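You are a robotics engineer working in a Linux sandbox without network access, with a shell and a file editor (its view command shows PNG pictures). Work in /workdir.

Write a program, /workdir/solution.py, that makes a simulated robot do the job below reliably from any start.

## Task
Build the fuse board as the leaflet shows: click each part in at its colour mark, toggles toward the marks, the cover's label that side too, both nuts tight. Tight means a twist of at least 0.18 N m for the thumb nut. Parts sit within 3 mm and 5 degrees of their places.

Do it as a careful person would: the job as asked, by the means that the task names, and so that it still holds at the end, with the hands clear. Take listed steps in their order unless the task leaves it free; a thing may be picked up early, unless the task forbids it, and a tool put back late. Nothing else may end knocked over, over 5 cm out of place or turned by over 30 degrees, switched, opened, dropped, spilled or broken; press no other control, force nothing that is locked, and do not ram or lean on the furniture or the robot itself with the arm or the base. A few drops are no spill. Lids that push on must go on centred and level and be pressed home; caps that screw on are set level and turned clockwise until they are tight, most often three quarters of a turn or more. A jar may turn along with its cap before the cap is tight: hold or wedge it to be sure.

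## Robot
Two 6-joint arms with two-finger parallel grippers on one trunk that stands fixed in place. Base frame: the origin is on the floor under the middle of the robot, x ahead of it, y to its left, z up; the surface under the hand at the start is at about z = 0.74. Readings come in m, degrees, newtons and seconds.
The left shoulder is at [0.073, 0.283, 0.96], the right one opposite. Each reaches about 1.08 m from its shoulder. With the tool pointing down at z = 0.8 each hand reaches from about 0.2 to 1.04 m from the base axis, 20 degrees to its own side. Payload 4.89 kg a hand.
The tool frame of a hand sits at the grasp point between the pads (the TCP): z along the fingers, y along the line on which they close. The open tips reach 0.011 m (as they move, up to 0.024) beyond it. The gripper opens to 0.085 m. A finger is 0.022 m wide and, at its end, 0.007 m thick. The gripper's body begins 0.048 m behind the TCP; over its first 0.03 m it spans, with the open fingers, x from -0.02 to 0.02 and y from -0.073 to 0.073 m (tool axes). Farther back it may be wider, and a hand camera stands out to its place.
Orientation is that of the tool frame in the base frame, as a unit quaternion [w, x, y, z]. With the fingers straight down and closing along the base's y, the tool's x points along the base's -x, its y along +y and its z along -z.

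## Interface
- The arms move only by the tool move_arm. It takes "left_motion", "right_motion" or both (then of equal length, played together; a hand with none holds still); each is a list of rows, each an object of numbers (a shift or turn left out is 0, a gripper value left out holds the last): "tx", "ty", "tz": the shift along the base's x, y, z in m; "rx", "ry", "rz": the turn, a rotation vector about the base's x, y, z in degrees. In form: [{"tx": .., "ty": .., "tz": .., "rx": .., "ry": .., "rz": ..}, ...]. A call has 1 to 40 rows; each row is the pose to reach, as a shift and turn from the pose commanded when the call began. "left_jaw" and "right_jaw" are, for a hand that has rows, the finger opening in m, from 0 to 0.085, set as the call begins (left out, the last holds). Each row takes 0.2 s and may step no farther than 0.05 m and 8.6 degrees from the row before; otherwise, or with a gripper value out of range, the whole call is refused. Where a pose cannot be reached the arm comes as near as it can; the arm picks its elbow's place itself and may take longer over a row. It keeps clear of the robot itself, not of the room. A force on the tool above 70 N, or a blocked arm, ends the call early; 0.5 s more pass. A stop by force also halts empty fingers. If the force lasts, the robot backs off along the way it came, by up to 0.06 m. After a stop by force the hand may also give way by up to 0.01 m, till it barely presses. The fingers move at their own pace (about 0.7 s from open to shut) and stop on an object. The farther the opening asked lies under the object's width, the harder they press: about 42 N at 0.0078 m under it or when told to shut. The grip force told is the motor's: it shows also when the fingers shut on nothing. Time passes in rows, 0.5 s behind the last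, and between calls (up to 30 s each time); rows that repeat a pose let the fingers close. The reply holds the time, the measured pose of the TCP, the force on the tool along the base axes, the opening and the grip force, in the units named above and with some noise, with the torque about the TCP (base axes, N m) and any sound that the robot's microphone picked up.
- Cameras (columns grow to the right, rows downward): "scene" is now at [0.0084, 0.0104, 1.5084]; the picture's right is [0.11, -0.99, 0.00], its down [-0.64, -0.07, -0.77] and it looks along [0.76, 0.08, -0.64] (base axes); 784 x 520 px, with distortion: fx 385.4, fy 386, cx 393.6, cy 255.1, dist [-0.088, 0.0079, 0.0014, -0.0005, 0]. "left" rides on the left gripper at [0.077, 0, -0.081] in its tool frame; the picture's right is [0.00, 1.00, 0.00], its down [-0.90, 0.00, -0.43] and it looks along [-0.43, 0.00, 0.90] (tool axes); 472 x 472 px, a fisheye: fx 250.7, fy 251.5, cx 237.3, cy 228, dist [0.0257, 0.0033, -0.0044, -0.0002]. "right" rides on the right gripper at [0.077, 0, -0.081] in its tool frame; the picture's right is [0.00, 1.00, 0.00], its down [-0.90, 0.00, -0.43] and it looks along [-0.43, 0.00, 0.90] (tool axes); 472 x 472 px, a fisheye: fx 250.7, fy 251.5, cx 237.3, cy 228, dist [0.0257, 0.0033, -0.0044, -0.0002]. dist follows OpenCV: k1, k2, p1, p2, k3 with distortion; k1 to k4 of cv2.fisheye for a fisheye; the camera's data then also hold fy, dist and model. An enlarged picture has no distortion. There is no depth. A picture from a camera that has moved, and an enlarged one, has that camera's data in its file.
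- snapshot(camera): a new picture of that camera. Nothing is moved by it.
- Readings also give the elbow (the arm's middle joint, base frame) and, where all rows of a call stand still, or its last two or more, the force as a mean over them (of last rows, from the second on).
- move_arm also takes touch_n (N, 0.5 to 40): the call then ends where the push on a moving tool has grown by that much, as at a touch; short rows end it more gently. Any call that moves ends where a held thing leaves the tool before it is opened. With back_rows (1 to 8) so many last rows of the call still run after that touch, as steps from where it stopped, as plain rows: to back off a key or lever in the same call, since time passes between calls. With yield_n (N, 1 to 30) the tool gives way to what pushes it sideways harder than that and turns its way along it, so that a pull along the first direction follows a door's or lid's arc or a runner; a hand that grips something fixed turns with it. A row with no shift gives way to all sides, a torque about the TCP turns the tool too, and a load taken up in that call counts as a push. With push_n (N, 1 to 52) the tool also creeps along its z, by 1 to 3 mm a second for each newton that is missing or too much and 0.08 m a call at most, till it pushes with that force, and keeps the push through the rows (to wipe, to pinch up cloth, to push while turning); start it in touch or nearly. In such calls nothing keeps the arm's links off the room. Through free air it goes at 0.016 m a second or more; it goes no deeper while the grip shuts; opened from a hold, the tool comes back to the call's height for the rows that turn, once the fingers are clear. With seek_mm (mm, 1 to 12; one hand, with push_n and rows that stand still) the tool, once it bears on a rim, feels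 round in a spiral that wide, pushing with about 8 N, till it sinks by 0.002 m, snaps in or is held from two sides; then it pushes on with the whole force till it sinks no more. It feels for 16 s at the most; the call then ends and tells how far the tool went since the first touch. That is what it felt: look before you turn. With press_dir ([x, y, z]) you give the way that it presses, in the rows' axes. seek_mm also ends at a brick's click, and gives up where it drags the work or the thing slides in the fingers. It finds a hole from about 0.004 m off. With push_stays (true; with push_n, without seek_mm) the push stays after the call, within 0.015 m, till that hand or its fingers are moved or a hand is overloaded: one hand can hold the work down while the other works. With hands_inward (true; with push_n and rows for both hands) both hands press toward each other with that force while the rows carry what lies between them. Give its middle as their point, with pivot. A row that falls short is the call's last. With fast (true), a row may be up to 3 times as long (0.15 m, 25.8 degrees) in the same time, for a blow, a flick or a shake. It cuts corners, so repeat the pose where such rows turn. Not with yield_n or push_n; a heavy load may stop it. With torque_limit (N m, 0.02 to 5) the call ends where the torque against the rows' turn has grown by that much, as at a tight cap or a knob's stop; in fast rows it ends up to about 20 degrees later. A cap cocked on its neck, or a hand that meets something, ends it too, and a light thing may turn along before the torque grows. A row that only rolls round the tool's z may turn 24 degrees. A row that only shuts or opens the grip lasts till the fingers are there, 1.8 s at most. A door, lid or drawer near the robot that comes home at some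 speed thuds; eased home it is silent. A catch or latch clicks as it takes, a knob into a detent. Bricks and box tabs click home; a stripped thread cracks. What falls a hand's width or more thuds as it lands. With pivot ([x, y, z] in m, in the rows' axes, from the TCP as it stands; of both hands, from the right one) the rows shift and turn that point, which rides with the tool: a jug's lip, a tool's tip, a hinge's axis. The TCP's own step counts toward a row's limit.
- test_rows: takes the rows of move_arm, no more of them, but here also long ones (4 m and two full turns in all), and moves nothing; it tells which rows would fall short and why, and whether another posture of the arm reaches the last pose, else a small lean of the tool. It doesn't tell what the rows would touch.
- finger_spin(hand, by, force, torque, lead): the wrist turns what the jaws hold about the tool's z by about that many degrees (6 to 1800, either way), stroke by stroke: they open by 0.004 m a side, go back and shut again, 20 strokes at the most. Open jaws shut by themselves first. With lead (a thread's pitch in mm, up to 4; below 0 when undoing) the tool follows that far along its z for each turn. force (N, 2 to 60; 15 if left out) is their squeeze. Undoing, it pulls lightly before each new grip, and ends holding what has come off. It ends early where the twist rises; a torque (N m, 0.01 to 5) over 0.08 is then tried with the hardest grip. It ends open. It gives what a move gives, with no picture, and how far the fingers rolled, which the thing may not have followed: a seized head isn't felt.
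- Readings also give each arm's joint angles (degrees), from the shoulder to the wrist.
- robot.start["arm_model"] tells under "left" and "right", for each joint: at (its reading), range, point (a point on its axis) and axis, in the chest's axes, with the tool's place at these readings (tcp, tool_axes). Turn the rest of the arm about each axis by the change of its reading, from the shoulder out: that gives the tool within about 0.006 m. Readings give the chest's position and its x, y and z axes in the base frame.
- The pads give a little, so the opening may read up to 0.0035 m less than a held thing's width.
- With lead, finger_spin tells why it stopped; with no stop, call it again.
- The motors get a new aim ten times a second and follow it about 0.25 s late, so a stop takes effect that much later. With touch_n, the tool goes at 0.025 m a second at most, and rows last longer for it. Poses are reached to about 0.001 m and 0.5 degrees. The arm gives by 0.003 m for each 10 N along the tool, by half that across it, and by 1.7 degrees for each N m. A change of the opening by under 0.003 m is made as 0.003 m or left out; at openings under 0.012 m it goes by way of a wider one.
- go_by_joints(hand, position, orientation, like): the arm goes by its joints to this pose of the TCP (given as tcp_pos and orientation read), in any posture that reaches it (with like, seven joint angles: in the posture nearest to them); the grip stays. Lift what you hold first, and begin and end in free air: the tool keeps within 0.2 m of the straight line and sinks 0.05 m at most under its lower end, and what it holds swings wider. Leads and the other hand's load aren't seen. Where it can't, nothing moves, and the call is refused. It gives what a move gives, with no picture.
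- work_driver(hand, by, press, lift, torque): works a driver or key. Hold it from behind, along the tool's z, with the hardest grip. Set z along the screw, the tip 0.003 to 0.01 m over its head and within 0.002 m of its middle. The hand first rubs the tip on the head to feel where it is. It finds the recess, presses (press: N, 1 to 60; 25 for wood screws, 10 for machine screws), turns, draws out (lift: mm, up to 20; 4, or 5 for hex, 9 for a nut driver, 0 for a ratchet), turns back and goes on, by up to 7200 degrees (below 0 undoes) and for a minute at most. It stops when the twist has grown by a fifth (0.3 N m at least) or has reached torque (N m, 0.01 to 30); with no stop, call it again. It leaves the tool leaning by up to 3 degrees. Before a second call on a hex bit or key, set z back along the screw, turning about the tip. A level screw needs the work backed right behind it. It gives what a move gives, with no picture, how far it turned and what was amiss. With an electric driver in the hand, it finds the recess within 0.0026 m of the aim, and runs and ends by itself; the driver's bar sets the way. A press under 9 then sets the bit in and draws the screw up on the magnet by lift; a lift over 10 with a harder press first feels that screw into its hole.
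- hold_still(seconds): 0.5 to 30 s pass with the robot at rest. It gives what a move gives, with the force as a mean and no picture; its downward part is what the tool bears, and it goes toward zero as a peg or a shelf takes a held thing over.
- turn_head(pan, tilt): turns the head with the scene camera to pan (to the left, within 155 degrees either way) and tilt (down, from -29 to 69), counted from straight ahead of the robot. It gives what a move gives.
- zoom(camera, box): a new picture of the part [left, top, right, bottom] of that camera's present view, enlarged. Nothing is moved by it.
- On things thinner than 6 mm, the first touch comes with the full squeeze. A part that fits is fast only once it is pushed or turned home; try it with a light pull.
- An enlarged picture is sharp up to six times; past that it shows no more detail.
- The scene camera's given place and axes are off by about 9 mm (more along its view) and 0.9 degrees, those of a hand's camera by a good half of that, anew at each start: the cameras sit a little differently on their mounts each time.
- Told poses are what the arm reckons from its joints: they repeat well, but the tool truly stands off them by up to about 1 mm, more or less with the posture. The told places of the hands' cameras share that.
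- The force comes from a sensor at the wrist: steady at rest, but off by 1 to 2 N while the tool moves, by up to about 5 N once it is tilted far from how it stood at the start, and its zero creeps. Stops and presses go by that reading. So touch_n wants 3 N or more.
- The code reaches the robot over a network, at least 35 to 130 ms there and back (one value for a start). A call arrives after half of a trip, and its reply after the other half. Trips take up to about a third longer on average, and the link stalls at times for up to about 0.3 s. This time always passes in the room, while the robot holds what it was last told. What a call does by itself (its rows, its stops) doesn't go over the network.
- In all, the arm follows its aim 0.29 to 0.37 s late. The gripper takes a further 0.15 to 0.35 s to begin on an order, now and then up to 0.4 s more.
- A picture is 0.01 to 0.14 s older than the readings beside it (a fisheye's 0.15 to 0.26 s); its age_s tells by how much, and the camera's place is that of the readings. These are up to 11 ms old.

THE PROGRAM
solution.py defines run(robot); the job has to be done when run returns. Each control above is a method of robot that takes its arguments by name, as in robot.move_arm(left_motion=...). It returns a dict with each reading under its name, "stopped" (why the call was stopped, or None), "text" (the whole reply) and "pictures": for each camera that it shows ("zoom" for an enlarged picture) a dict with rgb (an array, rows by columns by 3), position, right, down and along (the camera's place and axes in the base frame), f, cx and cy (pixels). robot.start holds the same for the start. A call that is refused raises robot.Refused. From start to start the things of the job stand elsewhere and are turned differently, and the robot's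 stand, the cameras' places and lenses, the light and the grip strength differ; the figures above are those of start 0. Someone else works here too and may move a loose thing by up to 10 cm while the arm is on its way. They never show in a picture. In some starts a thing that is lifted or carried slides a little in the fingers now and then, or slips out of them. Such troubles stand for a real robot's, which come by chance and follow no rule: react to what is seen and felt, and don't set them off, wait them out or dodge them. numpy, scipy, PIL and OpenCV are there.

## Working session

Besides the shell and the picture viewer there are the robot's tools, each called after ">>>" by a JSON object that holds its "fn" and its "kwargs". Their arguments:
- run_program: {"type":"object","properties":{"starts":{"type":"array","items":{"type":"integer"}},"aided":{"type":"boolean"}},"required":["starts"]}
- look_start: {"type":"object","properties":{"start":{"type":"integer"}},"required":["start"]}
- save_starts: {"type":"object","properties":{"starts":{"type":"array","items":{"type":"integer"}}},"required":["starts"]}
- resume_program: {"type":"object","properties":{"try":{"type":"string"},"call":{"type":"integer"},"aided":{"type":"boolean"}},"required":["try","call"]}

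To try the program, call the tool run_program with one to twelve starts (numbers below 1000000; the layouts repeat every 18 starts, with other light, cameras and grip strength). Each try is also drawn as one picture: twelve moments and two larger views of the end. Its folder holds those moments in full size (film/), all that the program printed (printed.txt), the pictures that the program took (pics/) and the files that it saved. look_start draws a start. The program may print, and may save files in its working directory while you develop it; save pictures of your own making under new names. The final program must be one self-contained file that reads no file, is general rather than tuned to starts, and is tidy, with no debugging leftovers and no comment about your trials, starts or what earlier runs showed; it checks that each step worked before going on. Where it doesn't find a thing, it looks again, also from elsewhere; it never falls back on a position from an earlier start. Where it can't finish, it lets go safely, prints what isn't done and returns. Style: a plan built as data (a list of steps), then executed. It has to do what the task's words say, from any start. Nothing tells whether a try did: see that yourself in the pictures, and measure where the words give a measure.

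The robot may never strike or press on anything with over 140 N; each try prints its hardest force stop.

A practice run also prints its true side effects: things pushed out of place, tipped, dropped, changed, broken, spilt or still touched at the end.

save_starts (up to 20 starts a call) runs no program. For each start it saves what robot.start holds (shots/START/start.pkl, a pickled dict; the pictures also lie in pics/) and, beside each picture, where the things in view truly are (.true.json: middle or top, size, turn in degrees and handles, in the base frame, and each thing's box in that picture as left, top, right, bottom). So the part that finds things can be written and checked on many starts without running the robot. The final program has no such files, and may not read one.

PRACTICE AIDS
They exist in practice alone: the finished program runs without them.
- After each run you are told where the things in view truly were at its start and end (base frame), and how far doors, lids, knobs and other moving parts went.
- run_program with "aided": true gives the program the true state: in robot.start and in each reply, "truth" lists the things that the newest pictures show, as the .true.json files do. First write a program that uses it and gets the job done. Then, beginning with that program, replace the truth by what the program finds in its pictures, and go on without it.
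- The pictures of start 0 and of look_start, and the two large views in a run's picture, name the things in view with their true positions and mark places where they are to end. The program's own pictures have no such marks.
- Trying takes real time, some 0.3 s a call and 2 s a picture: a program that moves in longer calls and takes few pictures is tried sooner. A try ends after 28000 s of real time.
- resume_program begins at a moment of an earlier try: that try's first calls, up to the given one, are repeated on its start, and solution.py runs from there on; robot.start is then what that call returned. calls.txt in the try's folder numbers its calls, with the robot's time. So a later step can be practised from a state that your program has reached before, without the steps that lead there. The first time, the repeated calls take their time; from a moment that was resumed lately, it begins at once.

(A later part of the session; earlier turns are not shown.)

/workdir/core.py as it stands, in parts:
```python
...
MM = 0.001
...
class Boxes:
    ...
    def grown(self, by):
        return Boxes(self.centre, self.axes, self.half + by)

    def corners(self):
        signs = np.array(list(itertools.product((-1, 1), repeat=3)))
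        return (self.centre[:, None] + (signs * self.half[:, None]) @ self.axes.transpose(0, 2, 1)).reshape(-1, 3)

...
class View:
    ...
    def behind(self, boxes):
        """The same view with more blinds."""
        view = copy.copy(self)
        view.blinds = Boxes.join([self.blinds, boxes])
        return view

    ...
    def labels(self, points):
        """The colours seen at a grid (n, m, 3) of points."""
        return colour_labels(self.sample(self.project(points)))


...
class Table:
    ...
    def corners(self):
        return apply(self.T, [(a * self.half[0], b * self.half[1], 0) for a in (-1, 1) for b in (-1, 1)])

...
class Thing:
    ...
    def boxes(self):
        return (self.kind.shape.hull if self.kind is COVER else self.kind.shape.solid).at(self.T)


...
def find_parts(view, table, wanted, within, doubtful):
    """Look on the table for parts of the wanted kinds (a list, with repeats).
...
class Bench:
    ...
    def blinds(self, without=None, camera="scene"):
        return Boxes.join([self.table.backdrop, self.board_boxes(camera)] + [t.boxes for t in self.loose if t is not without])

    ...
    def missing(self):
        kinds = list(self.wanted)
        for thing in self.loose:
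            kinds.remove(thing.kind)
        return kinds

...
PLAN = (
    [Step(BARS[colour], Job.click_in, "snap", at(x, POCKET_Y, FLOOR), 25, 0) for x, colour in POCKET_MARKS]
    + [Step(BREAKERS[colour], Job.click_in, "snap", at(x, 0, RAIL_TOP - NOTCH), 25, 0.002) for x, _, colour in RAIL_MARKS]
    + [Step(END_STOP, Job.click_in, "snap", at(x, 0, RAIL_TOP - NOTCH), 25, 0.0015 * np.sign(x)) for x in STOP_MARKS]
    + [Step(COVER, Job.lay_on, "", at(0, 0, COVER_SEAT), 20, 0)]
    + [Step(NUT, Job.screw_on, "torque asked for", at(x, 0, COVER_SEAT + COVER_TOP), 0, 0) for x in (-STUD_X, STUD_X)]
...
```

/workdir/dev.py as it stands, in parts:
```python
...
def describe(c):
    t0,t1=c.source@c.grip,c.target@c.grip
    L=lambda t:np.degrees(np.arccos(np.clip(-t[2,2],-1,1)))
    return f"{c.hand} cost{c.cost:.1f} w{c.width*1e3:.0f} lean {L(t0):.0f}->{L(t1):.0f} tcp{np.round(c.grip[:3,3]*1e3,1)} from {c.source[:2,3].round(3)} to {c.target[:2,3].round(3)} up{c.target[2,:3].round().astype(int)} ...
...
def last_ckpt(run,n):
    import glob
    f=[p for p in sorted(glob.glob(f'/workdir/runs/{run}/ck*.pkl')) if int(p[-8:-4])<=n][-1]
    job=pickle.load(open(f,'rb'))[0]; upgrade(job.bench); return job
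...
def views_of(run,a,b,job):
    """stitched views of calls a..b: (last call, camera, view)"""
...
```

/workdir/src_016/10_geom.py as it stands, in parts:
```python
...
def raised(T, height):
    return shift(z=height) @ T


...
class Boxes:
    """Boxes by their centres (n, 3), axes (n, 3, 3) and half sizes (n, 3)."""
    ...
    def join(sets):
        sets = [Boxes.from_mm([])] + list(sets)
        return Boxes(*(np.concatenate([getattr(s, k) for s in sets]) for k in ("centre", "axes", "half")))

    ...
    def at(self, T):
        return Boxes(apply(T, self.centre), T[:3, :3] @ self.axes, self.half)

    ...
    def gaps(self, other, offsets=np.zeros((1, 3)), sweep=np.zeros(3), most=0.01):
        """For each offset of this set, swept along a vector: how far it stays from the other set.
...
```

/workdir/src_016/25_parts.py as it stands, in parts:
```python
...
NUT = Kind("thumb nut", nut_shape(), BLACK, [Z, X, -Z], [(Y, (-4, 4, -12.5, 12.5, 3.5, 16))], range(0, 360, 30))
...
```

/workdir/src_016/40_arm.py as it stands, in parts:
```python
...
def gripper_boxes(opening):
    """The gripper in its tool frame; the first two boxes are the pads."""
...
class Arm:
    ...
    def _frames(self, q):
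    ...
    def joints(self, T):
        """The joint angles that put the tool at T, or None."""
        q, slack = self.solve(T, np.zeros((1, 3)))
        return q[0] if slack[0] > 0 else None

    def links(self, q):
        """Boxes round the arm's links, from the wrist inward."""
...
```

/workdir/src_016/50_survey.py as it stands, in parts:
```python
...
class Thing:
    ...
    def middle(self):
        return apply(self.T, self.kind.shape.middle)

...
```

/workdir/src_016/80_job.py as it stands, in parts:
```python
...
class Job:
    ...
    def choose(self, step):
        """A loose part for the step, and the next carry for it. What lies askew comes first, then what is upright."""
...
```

```bash
cd /workdir && cat src/60_grips.py
```

```text
# ---------------------------------------------------------------- choosing grips and stops on the way

JAW_ROOM = 0.011            # the jaws open this much wider than a part
CRUISE = 0.095              # between places, nothing on the tool is lower than this over the table
STEEPEST = 60               # the most that the tool leans from straight down

# The tool at T in a part's frame, closing on `width`, may be shifted by any of `offsets`. For each,
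# `contact` is the middle of the pads' patch on the part and `cost` grows as that patch shrinks.
Grip = namedtuple("Grip", "T width offsets contact cost")


def way_out(tool):
    """The most upward direction in which open fingers can leave a part."""
    return unit(Z - tool[2, 1] * tool[:3, 1])


@functools.lru_cache(2)
def grips_of(kind):
    grips = []
    for rank, (axis, span) in enumerate(kind.zones):
        zone = Boxes.from_mm([span])
        centre, half = zone.centre[0], zone.half[0]
        width, (u, v) = 2 * half @ axis, np.eye(3)[axis == 0]
        steps = np.linspace(-1, 1, 29)[1::2]
        face = (steps[:, None, None] * (half @ u) * u + steps[:, None] * (half @ v) * v).reshape(-1, 3)
        for angle in np.radians(np.arange(0, 360, 5)):
            along = np.cos(angle) * u + np.sin(angle) * v
            side = np.cross(axis, along)
            s, d = face @ side, face @ along
            sides = np.arange(-9, 10) * 1.5 * MM
            depths = np.arange(d.min() + 0.005, min(d.max() + 0.008, d.min() + 0.04), MM)
            tips = np.stack(np.meshgrid(sides, depths), 2).reshape(-1, 2)
            covered = (abs(s - tips[:, :1]) < 0.011) & (d < tips[:, 1:]) & (d > tips[:, 1:] - 0.0375)
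            area = covered.mean(1) * 4 * (half @ u) * (half @ v)
            contact = centre + covered @ face / np.maximum(covered.sum(1), 1)[:, None]
            offsets = tips @ np.array([side, along])
            for sign in (1, -1):
                T = pose(centre - tip_reach(width) * along, np.array([sign * side, sign * axis, along]).T)
                free = gripper_boxes(min(width + 0.004, WIDEST)).at(T).gaps(kind.shape.solid, offsets, most=0.002) > 0.0015
                good = free & (area > 35e-6)
                if good.any():
                    cost = 120e-6 / area[good] + abs(tips[good, 0]) / 0.03 + 0.8 * min(rank, 3)
                    grips.append(Grip(T, width, offsets[good], contact[good], cost))
    return grips


class Place:
    """A pose of a part, with the cost of holding it there in each grip.

    `leaning` is the usual lean of the tool; its camera should be toward the `open_side`, if there is one.
    """

    def __init__(self, planner, T, leaning=50, steepest=STEEPEST, open_side=np.zeros(3)):
        self.planner, self.T, self.leaning, self.open_side, self.known = planner, T, leaning, open_side, {}
        down = -np.array([grip.T[:3, 2] for grip in planner.grips]) @ np.array([(T @ a)[2, :3] for a in planner.kind.alike]).T
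        self.lean = np.degrees(np.arccos(np.clip(down, -1, 1)))
        self.usable = self.lean < steepest + 1

    def costs(self, hand, k):
        """For each offset of grip k: the least cost, and the turn among those alike that gives it."""
        if (hand, k) not in self.known:
            kind, grip = self.planner.kind, self.planner.grips[k]
            costs = np.full((len(kind.alike), len(grip.offsets)), np.inf)
            for a in np.nonzero(self.usable[k])[0]:
                T = self.T @ kind.alike[a]
                costs[a] = (self.planner.holding_costs(hand, k, T) + (self.lean[k, a] / self.leaning) ** 2
                            + 2 * ((T @ grip.T)[:3, 0] @ self.open_side < 0))
            self.known[hand, k] = costs.min(0), costs.argmin(0)
        return self.known[hand, k]


# A hand takes a part (read as being at `source`) with the tool at `grip` in its frame, closing from
# `opening` to `width`, and sets it at `target`.
Carry = namedtuple("Carry", "cost hand grip opening width source target final")


class Planner:
    """Finds how a part gets to its seat: at once, or set down and gripped anew on the way.

    To get a part out of a corner, the fingers may come closer than usual by `squeeze`.
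    """

    def __init__(self, bench, step, without=None, grips=None, squeeze=0.0):
        self.bench, self.kind, self.grips, self.squeeze = bench, step.kind, grips or grips_of(step.kind), squeeze
        self.board, self.clutter = bench.board_boxes().grown(1.5 * MM - squeeze), bench.clutter(without).grown(-1.6 * squeeze)
        self.obstacles = bench.obstacles(without)
        self.surroundings = Boxes.join([self.obstacles, bench.table.top])
        board = bench.board["scene"]
        self.seat = Place(self, board @ step.seat, 18, step.steepest, board[:3, 0] * step.aside)
        self.routes, self.exits = {}, {}

    def opening(self, grip):
        return min(grip.width + JAW_ROOM - 1.5 * self.squeeze, WIDEST)

    def can_leave(self, k, way):
        """For each offset of grip k: whether the open fingers pass the part itself along a way in its frame."""
        grip, key = self.grips[k], (k, *way.round(2))
        if key not in self.exits:
            fingers = gripper_boxes(self.opening(grip)).at(grip.T)
            self.exits[key] = fingers.gaps(self.kind.shape.solid, grip.offsets, CRUISE * way, 0.002) > 0.0015
        return self.exits[key]

    def holding_costs(self, hand, k, T):
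        """For each offset of grip k on the part at T: the cost, or inf where the hand cannot come down there."""
        grip = self.grips[k]
        tool, offsets = T @ grip.T, grip.offsets @ T[:3, :3].T
        arm, way, barred = self.bench.rig.arms[hand], way_out(tool), np.full(len(offsets), np.inf)
        shut, wide = (gripper_boxes(opening).at(tool) for opening in (grip.width, self.opening(grip)))
        good = min(shut.lowest(), wide.lowest()) + offsets[:, 2] - self.bench.table.z >= 0.002
        if not good.any():
            return barred
        rise = max(0.05, self.bench.table.z + CRUISE - self.kind.shape.hull.at(T).lowest()) + 0.01
        (low, low_slack), (high, high_slack) = (arm.solve(tool, offsets + by * way) for by in (-0.003, rise))
        good &= (np.minimum(low_slack, high_slack) > 4) & (abs(low - high).max(1) < 60)
        if not good.any():
            return barred
        n = np.nonzero(good)[0][good.sum() // 2]
        good &= Boxes.join([arm.links(low[n]), arm.links(high[n])]).gaps(self.surroundings, offsets - offsets[n], most=0.005) > 0.004
        if not good.any():
            return barred
        room, free = (Boxes.join([shut, wide]).gaps(boxes, offsets, CRUISE * way, most)
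                      for boxes, most in ((self.clutter, 0.006), (self.board, MM)))
        good &= (room > 0) & (free > 0) & self.can_leave(k, way @ T[:3, :3])
        lever = np.linalg.norm((apply(T, grip.contact) - apply(T, self.kind.shape.middle))[:, :2], axis=1)
        strain = (np.maximum(0, 40 - low[:, 2]) / 25) ** 2 + (np.maximum(0, abs(low[:, 5]) - 120) / 60) ** 2
        cost = lever / 0.02 + (1 - room / 0.006) + strain + (hand == "left") * 0.05 + self.bench.shyness(hand, tool)
        return np.where(good, cost, np.inf)

    def carry(self, source, target):
        """The cheapest single carry between two places, or None."""
        best = None
        shared = np.nonzero(source.usable.any(1) & target.usable.any(1))[0]
        floor = [self.grips[k].cost.min() + sum((p.lean[k].min() / p.leaning) ** 2 for p in (source, target)) for k in shared]
        for least, k in sorted(zip(floor, shared)):
            for hand in HANDS if best is None or least + 0.5 < best.cost else ():
                grip, (taking, a) = self.grips[k], source.costs(hand, k)
                if np.isfinite(taking).any():
                    setting, b = target.costs(hand, k)
                    costs = grip.cost + taking + setting
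                    n = costs.argmin()
                    if costs[n] < (best.cost if best else np.inf):
                        best = Carry(costs[n], hand, shift(*grip.offsets[n]) @ grip.T, self.opening(grip), grip.width,
                                     source.T @ self.kind.alike[a[n]], target.T @ self.kind.alike[b[n]], target is self.seat)
        return best

    def stops(self):
        """Places on the table where the part may be set down, upright or on its side; the handiest first."""
        stops = []
        for point in self.bench.free_spots(self.kind.shape.radius, self.obstacles):
            for rest in self.kind.rests[:3]:
                for angle in (0, 180, 90, 270, 45, 135, 225, 315)[::2 if len(self.kind.alike) > 1 else 1]:
                    T = shift(*point) @ turn(Z, angle) @ rest
                    if self.kind.shape.hull.at(T).grown(0.005).clears(self.obstacles, CRUISE * Z):
                        stops.append(Place(self, T))
        return stops

    def route(self, place, carries, enough=10):
        """The first carry of a cheap way to the seat in so many carries (with the cost of all), or None."""
        if (place, carries) not in self.routes:
            found = [self.carry(place, self.seat)] if carries == 1 else []
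            for stop in self.stops if carries > 1 else ():
                onward = stop is not place and self.route(stop, carries - 1, 1)
                first = onward and self.carry(place, stop)
                if first:
                    found.append(first._replace(cost=first.cost + onward.cost))
                    if len(found) == enough:
                        break
            self.routes[place, carries] = min(filter(None, found), key=lambda c: c.cost, default=None)
        return self.routes[place, carries]

    def next_carry(self, thing):
        """The first carry for a loose part; one that lies askew or in a corner is first set down squarely."""
        place = Place(self, thing.T)
        if any(np.isfinite(place.costs(hand, k)[0]).any() for k in np.nonzero(place.usable.any(1))[0] for hand in HANDS):
            for carries in range(2 if thing.askew or self.squeeze else 1, 5):
                if self.route(place, carries):
                    return self.route(place, carries)
        return None
```

```bash
cd /workdir && ls runs/016_start48 | head -40; grep -E "^ *39[1-4]" runs/016_start48/calls.txt | cut -c1-600; head -c 600 runs/016_start48/calls.txt
```

```text
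calls.txt
ck0115.pkl
ck0163.pkl
ck0200.pkl
ck0235.pkl
ck0268.pkl
ck0308.pkl
ck0348.pkl
ck0385.pkl
ck0715.pkl
ck0752.pkl
ck0801.pkl
ck0834.pkl
ck0869.pkl
ck0906.pkl
ck0948.pkl
ck0970.pkl
ck0990.pkl
f0117_examine.jpg
f0123_refine.jpg
f0130_examine.jpg
f0136_refine.jpg
f0142_examine.jpg
f0148_refine.jpg
f0150_examine_board.jpg
f0152_refine.jpg
f0163_inspect.jpg
f0166_examine.jpg
f0172_refine.jpg
f0179_examine.jpg
f0185_refine.jpg
f0187_examine_board.jpg
f0189_refine.jpg
f0200_inspect.jpg
f0202_examine.jpg
f0208_refine.jpg
f0214_examine.jpg
f0220_refine.jpg
f0222_examine_board.jpg
f0224_refine.jpg
391 594.9 s move_arm
392 600.0 s move_arm
393 600.8 s move_arm
394 601.6 s move_arm
1 1.9 s move_arm
2 4.3 s move_arm
3 5.4 s turn_head
4 5.4 s snapshot
5 5.5 s zoom
6 5.8 s zoom
7 5.8 s zoom
8 5.8 s zoom
9 5.9 s zoom
10 6.0 s zoom
11 6.0 s zoom
12 11.2 s move_arm
13 11.3 s zoom
14 11.3 s zoom
15 11.4 s zoom
16 11.4 s zoom
17 14.6 s move_arm
18 14.7 s zoom
19 14.7 s zoom
20 14.8 s zoom
21 14.8 s zoom
22 17.9 s move_arm
23 18.0 s zoom
24 18.0 s zoom
25 18.1 s zoom
26 18.1 s zoom
27 22.1 s move_arm
28 22.1 s zoom
29 22.2 s zoom
30 22.2 s zoom
31 22.3 s zoom
32 24.8 s move_arm
33 24.9 s zoom
34 24.9 s zoom
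35 24.9 s zoom
36 25.0 s zoom
37 28.1 s move_arm
38 28.2 s zoom
39 28.2 s
```

```bash
cd /workdir && cat > t19.py <<'E'
from dev import *
job=last_ckpt('016_start48',385); b=job.bench; step=PLAN[7]
th,c=job.choose(step); print(describe(c))
arm=job.rig.arms[c.hand]
for name,T in (('src',c.source@c.grip),('tgt',c.target@c.grip)):
    for dz in (0,.094):
        t=raised(T,dz); q=arm.joints(t); print(name,t[:3,3].round(3),t[:3,2].round(2),t[:3,0].round(2),q.round(0))
        u,f,w,tl=arm._frames(q); print('   fore',f[:3,3].round(3),'wrist',w[:3,3].round(3))
        L=arm.links(q); G=gripper_boxes(.08).at(t)
        print('   gap tool-links', [round(float(Boxes.join([G,L[:1]]).gaps(L[i:i+1],np.zeros((1,3)),most=.3)[0]),3) for i in range(1,5)])
print(arm.base,arm.limits)
E
python3 t19.py; sed -n 1,174p src/10_geom.py | grep -n "def \|class "
```

```text
right cost7.5 w80 lean 30->60 tcp[11.   0.  17.8] from [ 0.733 -0.382] to [ 0.644 -0.045] up[0 0 1]
src [ 0.715 -0.381  0.759] [ 0.5  -0.03 -0.86] [-0.86  0.05 -0.5 ] [ -9.  41. 116. 187.  87.  -5.]
   fore [ 0.336 -0.466  1.28 ] wrist [ 0.486 -0.491  0.918]
   gap tool-links [-0.044, 0.018, 0.035, 0.254]
src [ 0.715 -0.381  0.853] [ 0.5  -0.03 -0.86] [-0.86  0.05 -0.5 ] [ -9.  29. 116. 175.  87.  -5.]
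   fore [ 0.263 -0.454  1.332] wrist [ 0.486 -0.491  1.012]
   gap tool-links [-0.044, 0.018, 0.043, 0.271]
tgt [ 0.636 -0.037  0.757] [ 0.61 -0.61 -0.5 ] [ 0.35 -0.35  0.87] [  40.   57.   90.  156.  150. -100.]
   fore [ 0.334 -0.192  1.192] wrist [ 0.498 -0.055  0.863]
   gap tool-links [-0.047, 0.01, 0.028, 0.296]
tgt [ 0.636 -0.037  0.851] [ 0.61 -0.61 -0.5 ] [ 0.35 -0.35  0.87] [  40.   47.   92.  147.  150. -100.]
   fore [ 0.298 -0.222  1.251] wrist [ 0.498 -0.055  0.957]
   gap tool-links [-0.047, 0.01, 0.032, 0.3]
[ 0.06   -0.4202  0.9599] [[-168.  168.]
 [ -93.  110.]
 [  14.  162.]
 [ -64.  271.]
 [  25.  155.]
 [-173.  173.]]
17:class Setback(Exception):
21:class GiveUp(Exception):
27:def pose(position=(0, 0, 0), axes=None):
35:def shift(x=0.0, y=0.0, z=0.0):
39:def turn(axis, degrees):
43:def twist(v):
48:def inv(T):
52:def apply(T, points):
56:def rotvec(T):
60:def apart(A, B):
65:def between(A, B, share):
71:def raised(T, height):
75:def heading(v):
79:def unit(v):
83:def dots(a, b):
89:class Boxes:
92:    def __init__(self, centre, axes, half):
96:    def from_mm(spans):
102:    def join(sets):
106:    def __len__(self):
109:    def __getitem__(self, which):
112:    def at(self, T):
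115:    def grown(self, by):
118:    def corners(self):
122:    def lowest(self):
125:    def distances(self, points):
130:    def entries(self, eye, rays):
138:    def nearest(self, eye, rays):
150:    def gaps(self, other, offsets=np.zeros((1, 3)), sweep=np.zeros(3), most=0.01):
168:    def clears(self, other, sweep=np.zeros(3)):
171:    def hull(self):
```

```bash
cd /workdir && cat src/50_survey.py
```

```text
# ---------------------------------------------------------------- what stands on the table

def guess_white(view):
    rgb = view.rgb.reshape(-1, 3)
    dimmest = rgb.min(1)
    return np.median(rgb[dimmest >= np.percentile(dimmest, 98.5)], 0)


def board_white(view, board):
    """The colour of the board's floor round its marks."""
    xs = np.arange(-90, 91, 3) * MM
    floor = np.stack(np.broadcast_arrays(xs[None], np.array([[-38], [-34], [-61]]) * MM, FLOOR * MM), 2)
    rgb = (view.sample(view.project(apply(board, floor))) * view.camera.white).reshape(-1, 3)
    return np.median(rgb[rgb.sum(1) >= np.percentile(rgb.sum(1), 60)], 0)


class Table:
    """The table's top (a frame in its middle, x away from the robot) and the room round it.

    `backdrop` is so much of the leaflet as can be left out of a picture without losing a part at its foot.
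    """

    LEAFLET_WIDTH, LEAFLET_LENGTH, LEAFLET_LEAN = 418, 300, 28

    def __init__(self, view, z):
        patches = Plan(view, (0.1, -1.3), (1.7, 1.3), z, 0.004).blobs(TABLE, 0.2)
        if not patches:
            raise Setback("no table in sight")
        corners = cv2.boxPoints(cv2.minAreaRect(np.float32(patches[0][:, :2])))
        self.T = shift(*corners.mean(0), z) @ turn(Z, (heading(corners[1] - corners[0]) + 45) % 90 - 45)
        self.z, self.half = z, abs(apply(inv(self.T), patches[0])[:, :2]).max(0)
        x, y = self.half / MM
        walls = Boxes.from_mm([(x, x + 300, -y - 300, y + 300, -700, 1500), (-x, x, -y - 400, -y - 120, -700, 1500),
                               (-x, x, y + 120, y + 400, -700, 1500)])
        self.top = Boxes.from_mm([(5 - x, x - 5, 5 - y, y - 5, -40, 0)]).at(self.T)
        sheet, w = self._leaflet(view), self.LEAFLET_WIDTH / 2
        self.leaflet, self.backdrop = (Boxes.from_mm([(6, 100, -w, w, low, self.LEAFLET_LENGTH)]).at(sheet) for low in (0, 45))
        self.room = Boxes.join([walls.at(self.T), self.leaflet])

    def _leaflet(self, view):
        """The leaflet's frame, found by the outline that has the table's colour outside it and nowhere inside."""
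        w, lean = self.LEAFLET_WIDTH / 2, turn(Y, self.LEAFLET_LEAN)
        is_table = colour_labels(view.rgb / view.camera.white) == TABLE

        def outline(by):
            foot = [(0, y, -by) for y in np.linspace(10 - w, w - 10, 20)]
            sides = [(0, sign * (w + by), up) for sign in (-1, 1) for up in np.linspace(10, 90, 8)]
            return apply(lean, np.array(foot + sides) * MM)

        def count(points, places):
            pixels = np.clip(view.project(apply(self.T, points + places[:, None])).round(), 0, view.size - 1).astype(int)
            return is_table[pixels[..., 1], pixels[..., 0]].sum(1)

        centre, middle, score = np.array([self.half[0] / 2, 0, 0]), 0, 0
        for step, reach, angles in ((12 * MM, (16, 40), range(-20, 21, 4)), (2 * MM, (8, 8), range(-3, 4))):
            places = centre + step * np.array([(i, j, 0) for i in range(-reach[0], reach[0] + 1)
                                               for j in range(-reach[1], reach[1] + 1)])
            band, angles = 1.5 * step / MM + 3, middle + np.array(angles)
            scores = np.array([count(apply(turn(Z, a), outline(band)), places)
                               - 3 * count(apply(turn(Z, a), outline(-band)), places) for a in angles])
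            score = scores.max()
            rows, columns = np.nonzero(scores == score)
            middle, centre = np.median(angles[rows]), np.median(places[columns], 0)
        if score < 12:
            raise Setback("no leaflet in sight")
        return self.T @ shift(*centre) @ turn(Z, middle) @ lean

    def inset(self, points):
        """How far inside the table's edges points lie."""
        return (self.half - abs(apply(inv(self.T), points)[..., :2])).min(-1)

    def corners(self):
        return apply(self.T, [(a * self.half[0], b * self.half[1], 0) for a in (-1, 1) for b in (-1, 1)])

    def plan(self, view, above):
        corners = self.corners()
        plan = Plan(view, corners.min(0), corners.max(0), self.z + above, 0.0015)
        plan.labels[self.inset(plan.points) < 0.004] = HIDDEN
        return plan


def find_board(view, table):
    """The board's pose, from its red mark and the rest of its colours."""
    best = None
    bare = copy.copy(view)
    bare.blinds = table.leaflet
    for blob in table.plan(bare, FLOOR * MM).blobs(RED, 150e-6):
        red = np.r_[blob.mean(0)[:2], table.z]
        marks = np.array([(x + d * w / 3, -51, FLOOR) for x, w, _ in RAIL_MARKS for d in (-1, 0, 1)]) * MM
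        poses = [shift(*red) @ turn(Z, a) @ shift(-marks[1, 0], -marks[1, 1]) for a in range(0, 360, 2)]
        seen = view.labels(np.array([apply(T, marks) for T in poses]))
        hits = (LIKENESS[np.repeat([colour for _, _, colour in RAIL_MARKS], 3), seen] > 0.5).sum(1)
        if hits.max() >= 15:
            T = poses[int(np.median(np.nonzero(hits == hits.max())[0]))]
            found = fit(BOARD, T, [view], (6, 4, 3, 2, 1.5), ON_TABLE * (1, 1, 20, 3, 3, 1))
            if best is None or found.support > best.support:
                best = found
    if best is None or best.support < 0.4:
        raise Setback("no board in sight")
    return best.T


class Thing:
    """A part of some kind at the pose T; `askew` if it does not simply rest on the table."""

    def __init__(self, kind, T, askew=False):
        self.kind, self.T, self.askew = kind, T, askew

    @property
    def middle(self):
        return apply(self.T, self.kind.shape.middle)

    @property
    def boxes(self):
        return (self.kind.shape.hull if self.kind is COVER else self.kind.shape.solid).at(self.T)


Sighting = namedtuple("Sighting", "score thing")


def tells(kind, labels):
    """Whether the labels seen where a part should show its telling colour are of that colour, and of no other."""
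    others = np.isin(labels, [colour for colour in (RED, GREEN, BLUE) if colour != kind.colour])
    return len(labels) >= 30 and (LIKENESS[kind.colour, labels] > 0.5).mean() > 0.3 and others.mean() < 0.08


def judge(kind, guess, views, spans, loose=ON_TABLE, least=0.45):
    """Fit a part near a guess, read either way round; it scores up to 1 by its edges and colours."""
    best = Sighting(0, Thing(kind, guess))
    for reading in kind.readings:
        found = fit(kind.shape, guess @ reading, views, spans, loose)
        match, shown, labels = colour_match(kind.shape, found.T, *views)
        score = (found.support + match) / 2
        if found.count >= 20 * len(views) and min(found.support, match, shown) > least and tells(kind, labels[kind.colour]):
            best = max(best, Sighting(score, Thing(kind, found.T)), key=lambda s: s.score)
    return best


def sightings_at(blob, kind, view, table):
    """What a patch of a part's telling colour may be: that part in its two likeliest rests."""
    place, size = np.r_[blob.mean(0)[:2], table.z], np.ptp(blob[:, :2], axis=0).max()
    if size > 6 * kind.shape.radius or (kind is COVER and size < 0.05):
        return []
    margin = 0.7 * kind.shape.radius + size / 4
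    spots = sorted((spot(kind.shape, turned_about([rest], 15), view, place, margin) for rest in kind.rests),
                   key=lambda s: -s.match)
    spans = (12, 7, 4, 2.5, 1.5) if kind is COVER else (4, 2.5, 1.5)
    return [judge(kind, spot_finely(kind.shape, s.T, view, table.z).T, [view], spans)
            for s in spots[:3] if s.match > max(0.3, spots[0].match - 0.2)]


def find_parts(view, table, wanted, within, doubtful):
    """Look on the table for parts of the wanted kinds (a list, with repeats).

    What is known already belongs among the view's blinds. Only what lies `within` so far of the
    point under the camera counts, and nothing near the `doubtful` points.
    """
    def credible(thing):
        alone = thing.boxes.grown(-3 * MM).clears(Boxes.join([view.blinds, table.leaflet]))
        whole = HIDDEN not in view.labels(thing.boxes.grown(4 * MM).corners()[None])
        doubted = any(np.linalg.norm(thing.middle - point) < 0.03 for point in doubtful)
        return alone and whole and not doubted and table.inset(thing.middle) > -0.005

    wanted, found = list(wanted), []
    for least_score in (0.7, 0.6):
        for kind in [kind for kind in KINDS if kind in wanted]:
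            blobs = [blob for blob in table.plan(view, 0.015).blobs(kind.colour, 100e-6)
                     if np.linalg.norm((blob.mean(0) - view.eye)[:2]) < within]
            sightings = [s for blob in blobs[:10] for s in sightings_at(blob, kind, view, table)]
            for score, thing in sorted(sightings, key=lambda s: -s.score):
                if kind in wanted and score > least_score and credible(thing):
                    wanted.remove(kind)
                    found.append(thing)
                    view = view.behind(thing.boxes.grown(MM))
    return found


def find_moved(shape, T, view):
    """Fit a large thing that stood on the table at T; unless that is convincing, try all round."""
    def refine(guess):
        return fit(shape, guess, [view], (3, 2, 1.2, 0.8), ON_BOARD)

    def best_round(centre, xs, ys, angles):
        guesses = [centre @ shift(x * MM, y * MM) @ turn(Z, a) for x, y, a in itertools.product(xs, ys, angles)]
        fits = sorted((fit(shape, guess, [view], (4, 3), ON_TABLE) for guess in guesses), key=lambda f: -f.support)
        return max((refine(f.T) for f in fits[:4]), key=lambda f: f.support)

    there = refine(T)
    if there.support > 0.68:
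        return there
    elsewhere = best_round(T, (-5, 0, 5), (-5, 0, 5), (0,))
    if elsewhere.support < 0.55:
        rough = spot(shape, turned_about([stance_of(shape, T, T[2, 3])], 6), view, T[:3, 3], 0.13).T
        rough = best_round(rough, range(-18, 19, 6), range(-12, 13, 6), (-4, 0, 4))
        elsewhere = max(elsewhere, best_round(rough.T, range(-20, 21, 5), (-5, 0, 5), (0,)), key=lambda f: f.support)
    return elsewhere if elsewhere.support > there.support + 0.1 and elsewhere.count > there.count / 2 else there


def find_in_fingers(shape, tool, held, view):
    """The pose of a part in the tool's frame, near `held` or slid between the pads; None if it is not there."""
    def refine(guess):
        found = fit(shape, tool @ guess, [view], (3, 1.8, 1.2, 0.8), IN_FINGERS, tool[:3, :3])
        return found.support + colour_match(shape, found.T, view).match, found

    score, found = refine(held)
    if found.count < 30:
        return held
    if found.support < 0.65:
        pads = shift(z=0.01)
        guesses = [shift(x, 0, z) @ pads @ turn(Y, angle) @ inv(pads) @ held for x in np.arange(-2, 3) * 0.005
                   for z in np.arange(-1, 4) * 0.005 for angle in (-40, -28, -18, -9, 0, 9, 18, 28, 40)]
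        guesses.sort(key=lambda guess: -colour_match(shape, tool @ guess, view).match)
        other, elsewhere = max(map(refine, guesses[:6]), key=lambda pair: pair[0])
        if other > score + 0.15:
            found = elsewhere
    return inv(tool) @ found.T if found.support > 0.4 else None
```

```bash
cd /workdir && cat > t19.py <<'E'
from dev import *
job=last_ckpt('016_start48',385); b=job.bench
V=views_of('016_start48',402,445,job)
print([(n,c,v.rgb.shape) for n,c,v in V])
for t in b.loose: print(t.kind.name,t.middle.round(3),t.T[2,:3].round())
ims=[cv2.resize(v.rgb[...,::-1].astype(np.uint8),(640,640)) for n,c,v in V[:6]]
while len(ims)<6: ims.append(np.zeros_like(ims[0]))
cv2.imwrite('v/a.png',np.vstack([np.hstack(ims[:3]),np.hstack(ims[3:])]))
E
python3 t19.py
```

```text
[(407, 'right', (864, 1378, 3)), (414, 'right', (831, 1377, 3)), (421, 'right', (831, 1377, 3)), (429, 'left', (831, 1379, 3)), (436, 'left', (828, 1378, 3)), (443, 'scene', (873, 2283, 3)), (445, 'right', (471, 472, 3))]
yellow breaker [ 0.796 -0.336  0.749] [ 1. -0. -0.]
green breaker [ 1.006 -0.498  0.749] [ 1. -0. -0.]
end stop [ 0.918 -0.266  0.744] [ 1.  0. -0.]
cover [0.778 0.282 0.768] [0. 0. 1.]
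green breaker [ 0.637 -0.422  0.748] [ 1. -0. -0.]
black breaker [ 0.698 -0.38   0.748] [ 1. -0. -0.]
end stop [ 0.686 -0.21   0.744] [ 1. -0.  0.]
thumb nut [0.627 0.131 0.748] [-0. -0.  1.]
thumb nut [0.655 0.07  0.748] [-0. -0.  1.]
```

View /workdir/v/a.png

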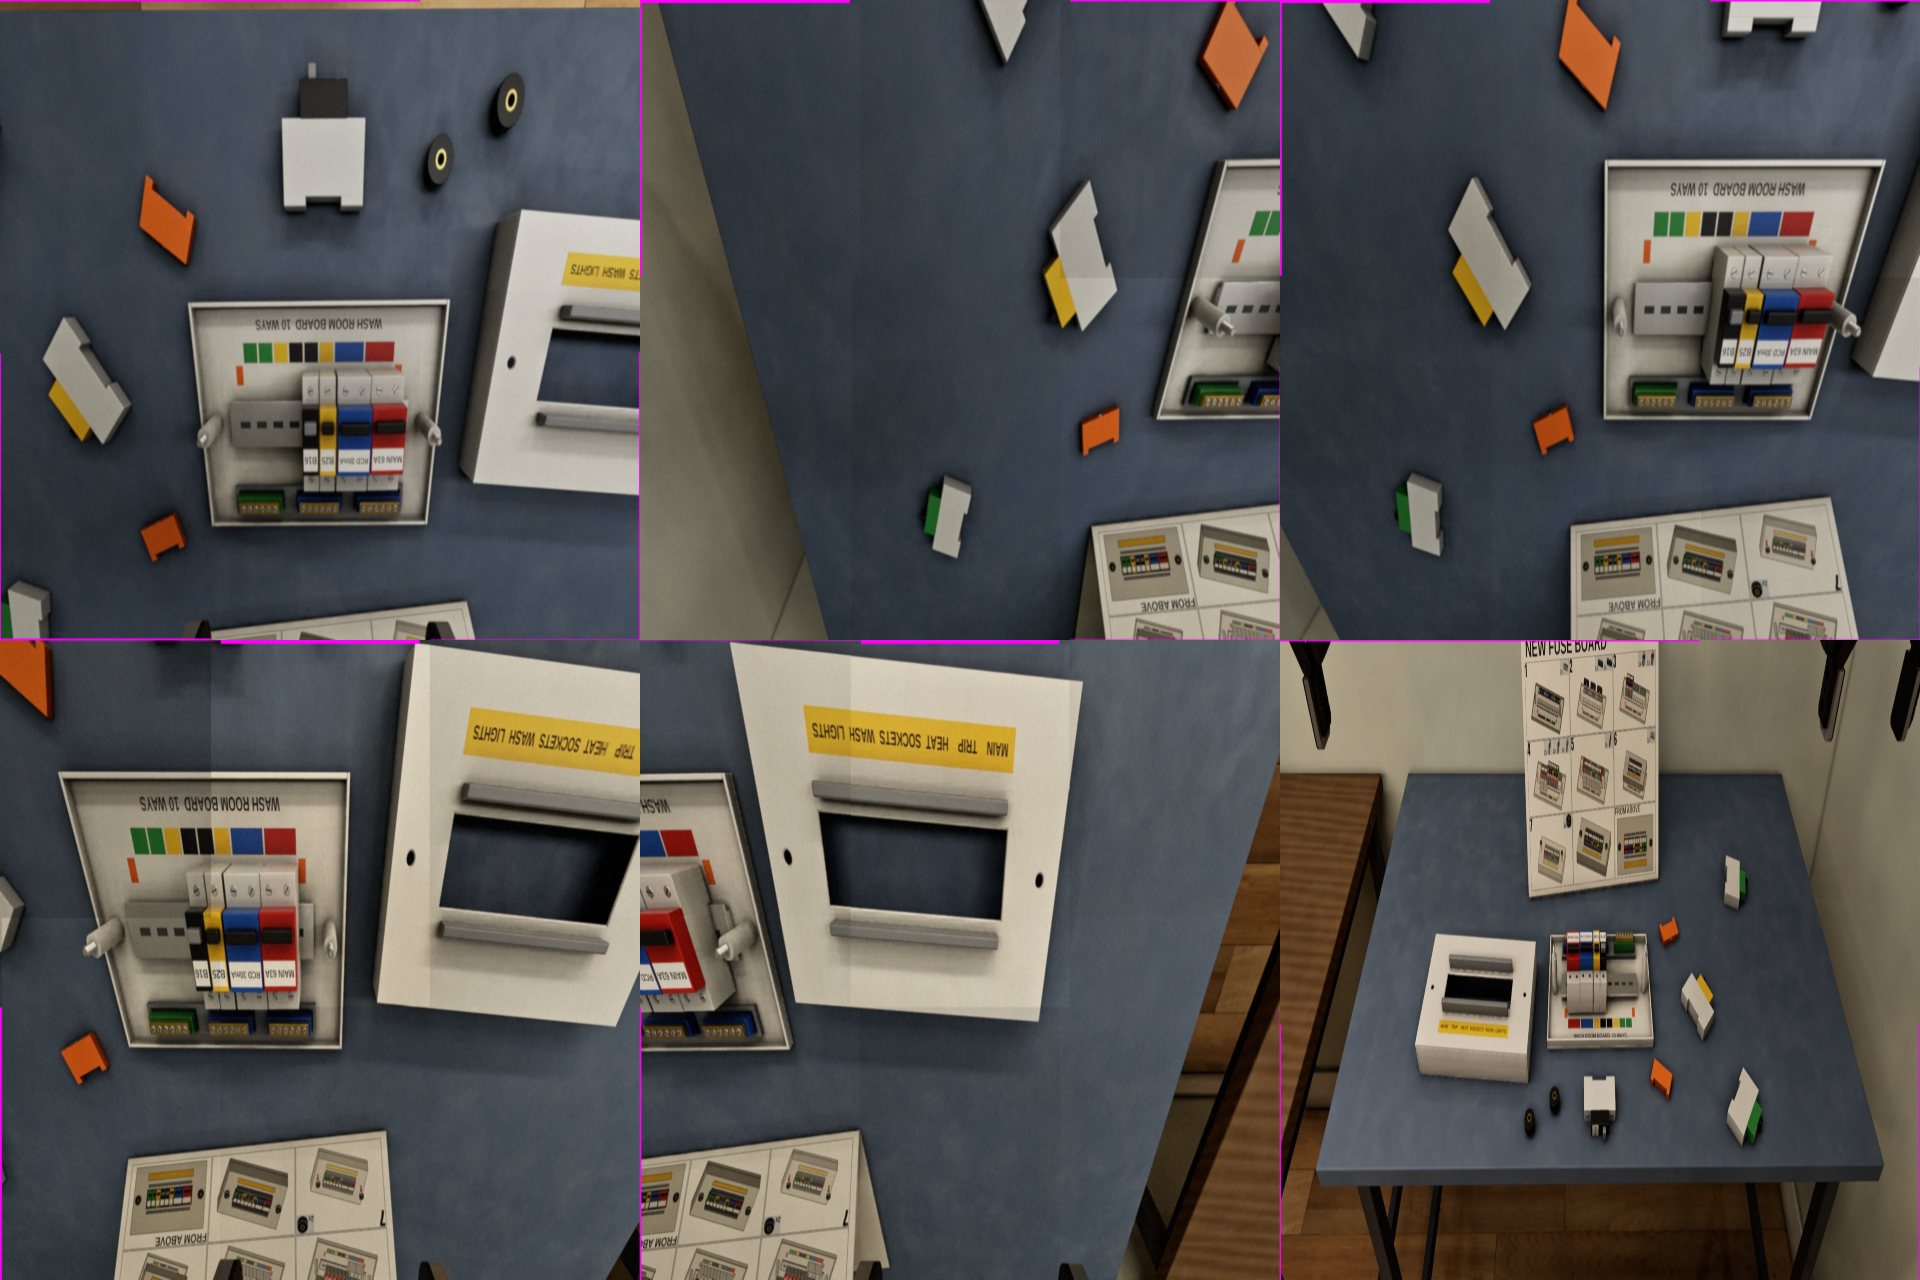

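```bash
cd /workdir && cat > t19.py <<'E'
from dev import *
import core
job=last_ckpt('016_start48',385); b=job.bench
V=views_of('016_start48',408,443,job)
osa=core.sightings_at
def sa(blob,kind,view,table):
    r=osa(blob,kind,view,table)
    for s in r:
        if s.score>0.3:
            whole = HIDDEN not in view.labels(s.thing.boxes.grown(4 * MM).corners()[None])
            print('     ',kind.name,round(s.score,2),s.thing.middle.round(3),s.thing.T[2,:3].round(),'whole',whole)
    if kind is NUT: print('      nut blob',blob.mean(0).round(3),len(blob),[round(s.score,2) for s in r])
    return r
core.sightings_at=sa
b.loose=[]
for n,c,v in V:
    print(n,c)
    new=find_parts(v.behind(b.blinds()),b.table,b.missing(),np.inf if c=='scene' else .7*.42,[])
    b.loose+=new; print('  =>',[(t.kind.name,t.middle.round(3)) for t in new])
print([k.name for k in b.missing()])
E
python3 t19.py; sed -n 1,120p src/25_parts.py
```

```text
414 right
      yellow breaker 0.94 [ 0.796 -0.336  0.748] [ 1. -0. -0.] whole True
      yellow breaker 0.94 [ 0.796 -0.336  0.748] [ 1. -0. -0.] whole True
      green breaker 0.88 [ 1.006 -0.498  0.749] [ 1. -0. -0.] whole True
      green breaker 0.88 [ 1.006 -0.498  0.749] [ 1. -0. -0.] whole True
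      end stop 0.91 [ 0.918 -0.266  0.744] [ 1. -0. -0.] whole True
      end stop 0.88 [ 0.685 -0.211  0.744] [ 1. -0.  0.] whole False
      nut blob [ 0.679 -0.441  0.755] 83 []
      end stop 0.88 [ 0.685 -0.211  0.744] [ 1. -0.  0.] whole False
      nut blob [ 0.679 -0.441  0.755] 83 []
  => [('yellow breaker', array([ 0.796, -0.336,  0.748])), ('green breaker', array([ 1.006, -0.498,  0.749])), ('end stop', array([ 0.918, -0.266,  0.744]))]
421 right
      end stop 1.0 [ 0.685 -0.211  0.744] [ 1. -0. -0.] whole False
      nut blob [ 0.681 -0.414  0.755] 90 []
      nut blob [ 0.676 -0.042  0.755] 85 []
      end stop 1.0 [ 0.685 -0.211  0.744] [ 1. -0. -0.] whole False
      nut blob [ 0.681 -0.414  0.755] 90 []
      nut blob [ 0.676 -0.042  0.755] 85 []
  => []
429 left
      cover 0.78 [0.778 0.281 0.768] [-0.  0.  1.] whole False
      end stop 0.89 [ 0.687 -0.211  0.744] [ 1.  0. -0.] whole False
      nut blob [0.776 0.342 0.755] 1251 []
      nut blob [0.776 0.137 0.755] 653 []
      nut blob [0.749 0.29  0.755] 419 []
      nut blob [0.819 0.231 0.755] 248 []
      nut blob [0.824 0.287 0.755] 60 []
      cover 0.78 [0.778 0.281 0.768] [-0.  0.  1.] whole False
      end stop 0.89 [ 0.687 -0.211  0.744] [ 1.  0. -0.] whole False
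      nut blob [0.776 0.342 0.755] 1251 []
      nut blob [0.776 0.137 0.755] 653 []
      nut blob [0.749 0.29  0.755] 419 []
      nut blob [0.819 0.231 0.755] 248 []
      nut blob [0.824 0.287 0.755] 60 []
  => []
436 left
      cover 0.8 [0.778 0.282 0.768] [-0.  0.  1.] whole False
      black breaker 0.63 [0.814 0.221 0.78 ] [-0.  1.  0.] whole True
      black breaker 0.62 [0.814 0.221 0.78 ] [-0.  1.  0.] whole True
      nut blob [0.771 0.192 0.755] 294 [0]
      nut blob [0.747 0.209 0.755] 91 [0]
      nut blob [0.764 0.367 0.755] 67 []
      nut blob [0.75  0.28  0.755] 54 []
      nut blob [0.753 0.343 0.755] 51 []
      nut blob [0.818 0.185 0.755] 48 []
      nut blob [0.752 0.311 0.755] 48 []
      nut blob [0.749 0.25  0.755] 48 []
      nut blob [0.802 0.372 0.755] 46 []
      cover 0.8 [0.778 0.282 0.768] [-0.  0.  1.] whole False
      black breaker 0.63 [0.814 0.221 0.78 ] [-0.  1.  0.] whole True
      black breaker 0.62 [0.814 0.221 0.78 ] [-0.  1.  0.] whole True
      nut blob [0.771 0.192 0.755] 294 [0]
      nut blob [0.747 0.209 0.755] 91 [0]
      nut blob [0.764 0.367 0.755] 67 []
      nut blob [0.75  0.28  0.755] 54 []
      nut blob [0.753 0.343 0.755] 51 []
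      nut blob [0.752 0.311 0.755] 48 []
      nut blob [0.749 0.25  0.755] 48 []
      nut blob [0.802 0.372 0.755] 46 []
  => [('black breaker', array([0.814, 0.221, 0.78 ]))]
443 scene
      cover 0.84 [0.778 0.282 0.768] [0. 0. 1.] whole True
      green breaker 0.89 [ 0.638 -0.422  0.748] [ 1. -0. -0.] whole True
      green breaker 0.89 [ 0.638 -0.422  0.748] [ 1. -0. -0.] whole True
      end stop 0.97 [ 0.686 -0.21   0.744] [ 1. -0.  0.] whole True
      nut blob [ 1.131 -0.593  0.755] 5040 []
      nut blob [0.813 0.324 0.755] 2111 []
      nut blob [0.726 0.207 0.755] 1756 []
      nut blob [0.777 0.296 0.755] 1329 []
      nut blob [1.254 0.383 0.755] 1117 []
      nut blob [ 0.988 -0.038  0.755] 972 []
      nut blob [0.849 0.325 0.755] 928 []
      nut blob [ 1.036 -0.041  0.755] 834 []
      nut blob [ 0.623 -0.046  0.755] 827 [0, 0, 0]
      nut blob [1.106 0.639 0.755] 528 []
      cover 0.84 [0.778 0.282 0.768] [0. 0. 1.] whole True
      nut blob [ 1.131 -0.593  0.755] 5040 []
      nut blob [0.813 0.324 0.755] 2111 []
      nut blob [0.726 0.207 0.755] 1756 []
      nut blob [0.777 0.296 0.755] 1329 []
      nut blob [1.254 0.383 0.755] 1117 []
      nut blob [ 0.988 -0.038  0.755] 972 []
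      nut blob [0.849 0.325 0.755] 928 []
      nut blob [ 1.036 -0.041  0.755] 834 []
      nut blob [ 0.623 -0.046  0.755] 827 [0, 0, 0]
      nut blob [1.106 0.639 0.755] 528 []
  => [('green breaker', array([ 0.638, -0.422,  0.748])), ('end stop', array([ 0.686, -0.21 ,  0.744]))]
['cover', 'thumb nut', 'thumb nut']


# ---------------------------------------------------------------- the board and its parts
# Board frame: origin on the table under the rail's middle, x along the rail, the marks toward -y, z up.
# A part's frame has its origin under its middle, and the board's axes once it is in place.

FLOOR, RAIL_TOP, NOTCH, POCKET_Y = 4, 14, 5, 63
STUD_X, POST_TOP, STUD_TOP, COVER_SEAT, COVER_TOP = 127, 55, 70, 14.3, 43
POCKET_MARKS = [(-76, BLUE), (0, BLUE), (76, GREEN)]
RAIL_MARKS = [(-72, 34, RED), (-36, 34, BLUE), (-9, 16, YELLOW), (9, 16, BLACK), (27, 16, BLACK),
              (45, 16, YELLOW), (63, 16, GREEN), (81, 16, GREEN)]
STOP_MARKS = (-95.2, 95.2)


def cylinder(x, radius, z0, z1, colour):
    return [(x - a * radius, x + a * radius, -b * radius, b * radius, z0, z1, colour)
            for a, b in ((0.96, 0.36), (0.36, 0.96), (0.73, 0.73))]


def board_shape():
    rim = [(-145, 145, y, y + 3, FLOOR, 13.7, WHITE) for y in (-85, 82)]
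    rim += [(x, x + 3, -82, 82, FLOOR, 13.7, WHITE) for x in (-145, 142)]
    plate = [(-145, 145, -85, 85, 0, FLOOR, WHITE)]
    rail = [(-108, 108, -17.4, 17.4, FLOOR, RAIL_TOP, GREY)]
    holder = [(-110, 110, POCKET_Y + y, POCKET_Y + y + 4.4, FLOOR, 10.5, GREY) for y in (-12, 7.6)]
    holder += [(x0, x1, POCKET_Y - 7.6, POCKET_Y + 7.6, FLOOR, 10.5, GREY)
               for x0, x1 in ((-110, -104.6), (-47.4, -28.6), (28.6, 47.4), (104.6, 110))]
    posts = [box for x in (-STUD_X, STUD_X)
             for box in cylinder(x, 7.3, FLOOR, POST_TOP, WHITE) + [(x - 3, x + 3, -3, 3, POST_TOP, STUD_TOP, WHITE)]]
    marks = [(x - w / 2, x + w / 2, -58, -44, FLOOR, colour) for x, w, colour in RAIL_MARKS]
    marks += [(x - 4, x + 4, -42, -28, FLOOR, ORANGE) for x in STOP_MARKS]
    marks += [(x - 20, x + 20, POCKET_Y - 5, POCKET_Y + 5, FLOOR, colour) for x, colour in POCKET_MARKS]
    slots = [(x - 6, x + 6, -2.6, 2.6, RAIL_TOP, GREY) for x in range(-90, 91, 20)]
    return Shape(rim + plate + rail + holder + posts, marks + slots, sharp=4, rounding=0.3, spacing=4)


def rail_part(width, length, height, colour):
    w, n = width / 2, length / 2
    return [(-w, w, -n, n, NOTCH, height, colour),
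            (-w, w, -n, -17.9, 0, NOTCH, colour), (-w, w, 17.9, n, 0, NOTCH, colour)]


def breaker_shape(width, colour):
    w = width / 2
    nose = (-w, w, -22.45, 22.45, 43.6, 62, colour)
    toggle = (3 - w, w - 3, -14.8, -7.2, 62, 69.7, GREY if colour == BLACK else BLACK)
    return Shape(rail_part(width, 80, 43.6, WHITE) + [nose, toggle], [(1 - w, w - 1, 4, 20, 62, WHITE)])


def bar_shape(colour):
    return Shape([(-28, 28, -7, 7, 0, 20, colour), (-25, 25, -4.5, 4.5, 20, 26.8, BRASS)], spacing=2)


def cover_shape():
    plate = [(-145, 145, y0, y1, 0, COVER_TOP, WHITE) for y0, y1 in ((-85, -23), (23, 85))]
    plate += [(x0, x1, -23, 23, 0, COVER_TOP, WHITE) for x0, x1 in ((-145, -90.5), (90.5, 145))]
    ribs = [(-88, 88, y, y + 6.5, COVER_TOP, 58, GREY) for y in (-36.75, 30.25)]
    holes = [(x, 0, COVER_TOP, 4, 1, 0, BLACK) for x in (-STUD_X, STUD_X)]
    return Shape(plate + ribs, [(-92, 92, -66, -48, COVER_TOP, YELLOW)], holes, rounding=0.4, spacing=5)


def nut_shape():
    rims = [(0, 0, 16, 12.7, 1, 11, BLACK), (0, 0, 5, 12.7, -1, 11, BLACK), (0, 0, 0, 6.8, -1, 5, BLACK)]
    ring = [(0, 0, 16, 5, 1, 0, BRASS), (0, 0, 16, 3.3, 1, 0, BLACK)]
    body = cylinder(0, 13, 5, 16, BLACK) + cylinder(0, 7, 0, 5, BLACK) + cylinder(0, 5, 16, 16.05, BRASS)
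    return Shape(body, circles=rims + ring, sharp=0, rounding=0.3)


BOARD = board_shape()


class Kind:
    """A kind of part: its shape, its telling colour, the ways it can lie (by what points up) and its grip zones.

    A zone is an axis and a box (mm) whose two faces across that axis can be gripped.
    `alike` are turns that leave the part the same; `nearly` means that half a turn is easily mistaken for none.
    """

    def __init__(self, name, shape, colour, ups, zones, alike=(0,), nearly=False):
        self.name, self.shape, self.colour, self.zones = name, shape, colour, zones
        self.alike = [turn(Z, angle) for angle in alike]
        self.readings = [turn(Z, angle) for angle in ((0, 180) if nearly else (0,))]
        self.rests = [self._rest(np.array(up)) for up in ups]

    def _rest(self, up):
        T = turn(X, 90 - 90 * up[2]) if up[2] else turn(np.cross(up, Z), 90)
        return shift(*-apply(T, self.shape.middle)[:2], -self.shape.solid.at(T).lowest()) @ T


def breaker_kind(name, width, colour):
    w = width / 2
    zones = [(Y, (-w, w, -22.45, 22.45, 43.6, 62)), (X, (-w, w, -25, 25, NOTCH, 43.6)),
             (Z, (-w, w, -6, 17.9, NOTCH, 62)), (Y, (-w, w, -40, 40, 0, 43.6)),
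             (Z, (-w, w, 22.45, 40, 0, 43.6)), (Z, (-w, w, -40, -22.45, 0, 43.6))]
    return Kind(name, breaker_shape(width, colour), colour, [Z, X, -X, Y, -Y], zones, nearly=True)


def bar_kind(name, colour):
    zones = [(X, (-28, 28, -7, 7, 0, 20)), (Y, (-20, 20, -7, 7, 0, 20)), (Z, (-20, 20, -4.5, 4.5, 0, 26.8))]
    return Kind(name, bar_shape(colour), colour, [Z, Y, X, -Z], zones, (0, 180))


def end_stop_kind():
    zones = [(Y, (-4.7, 4.7, -25, 25, 0, 30.9)), (X, (-4.7, 4.7, -20, 20, NOTCH, 30.9)),
             (Z, (-4.7, 4.7, -17.9, 17.9, NOTCH, 30.9))]
    return Kind("end stop", Shape(rail_part(9.4, 50, 30.9, ORANGE), spacing=2), ORANGE, [Z, X, Y, -Z], zones, (0, 180))


MAIN_SWITCH = breaker_kind("main switch", 35.4, RED)
TRIP_SWITCH = breaker_kind("trip switch", 35.4, BLUE)
YELLOW_BREAKER = breaker_kind("yellow breaker", 17.4, YELLOW)
BLACK_BREAKER = breaker_kind("black breaker", 17.4, BLACK)
GREEN_BREAKER = breaker_kind("green breaker", 17.4, GREEN)
NEUTRAL_BAR = bar_kind("neutral bar", BLUE)
EARTH_BAR = bar_kind("earth bar", GREEN)
END_STOP = end_stop_kind()
COVER = Kind("cover", cover_shape(), YELLOW, [Z], [(Y, (-14, 14, -36.75, 36.75, COVER_TOP, 58))])
NUT = Kind("thumb nut", nut_shape(), BLACK, [Z, X, -Z], [(Y, (-4, 4, -12.5, 12.5, 3.5, 16))], range(0, 360, 30))
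KINDS = [COVER, MAIN_SWITCH, TRIP_SWITCH, YELLOW_BREAKER, GREEN_BREAKER, BLACK_BREAKER, NEUTRAL_BAR, EARTH_BAR,
         END_STOP, NUT]
```

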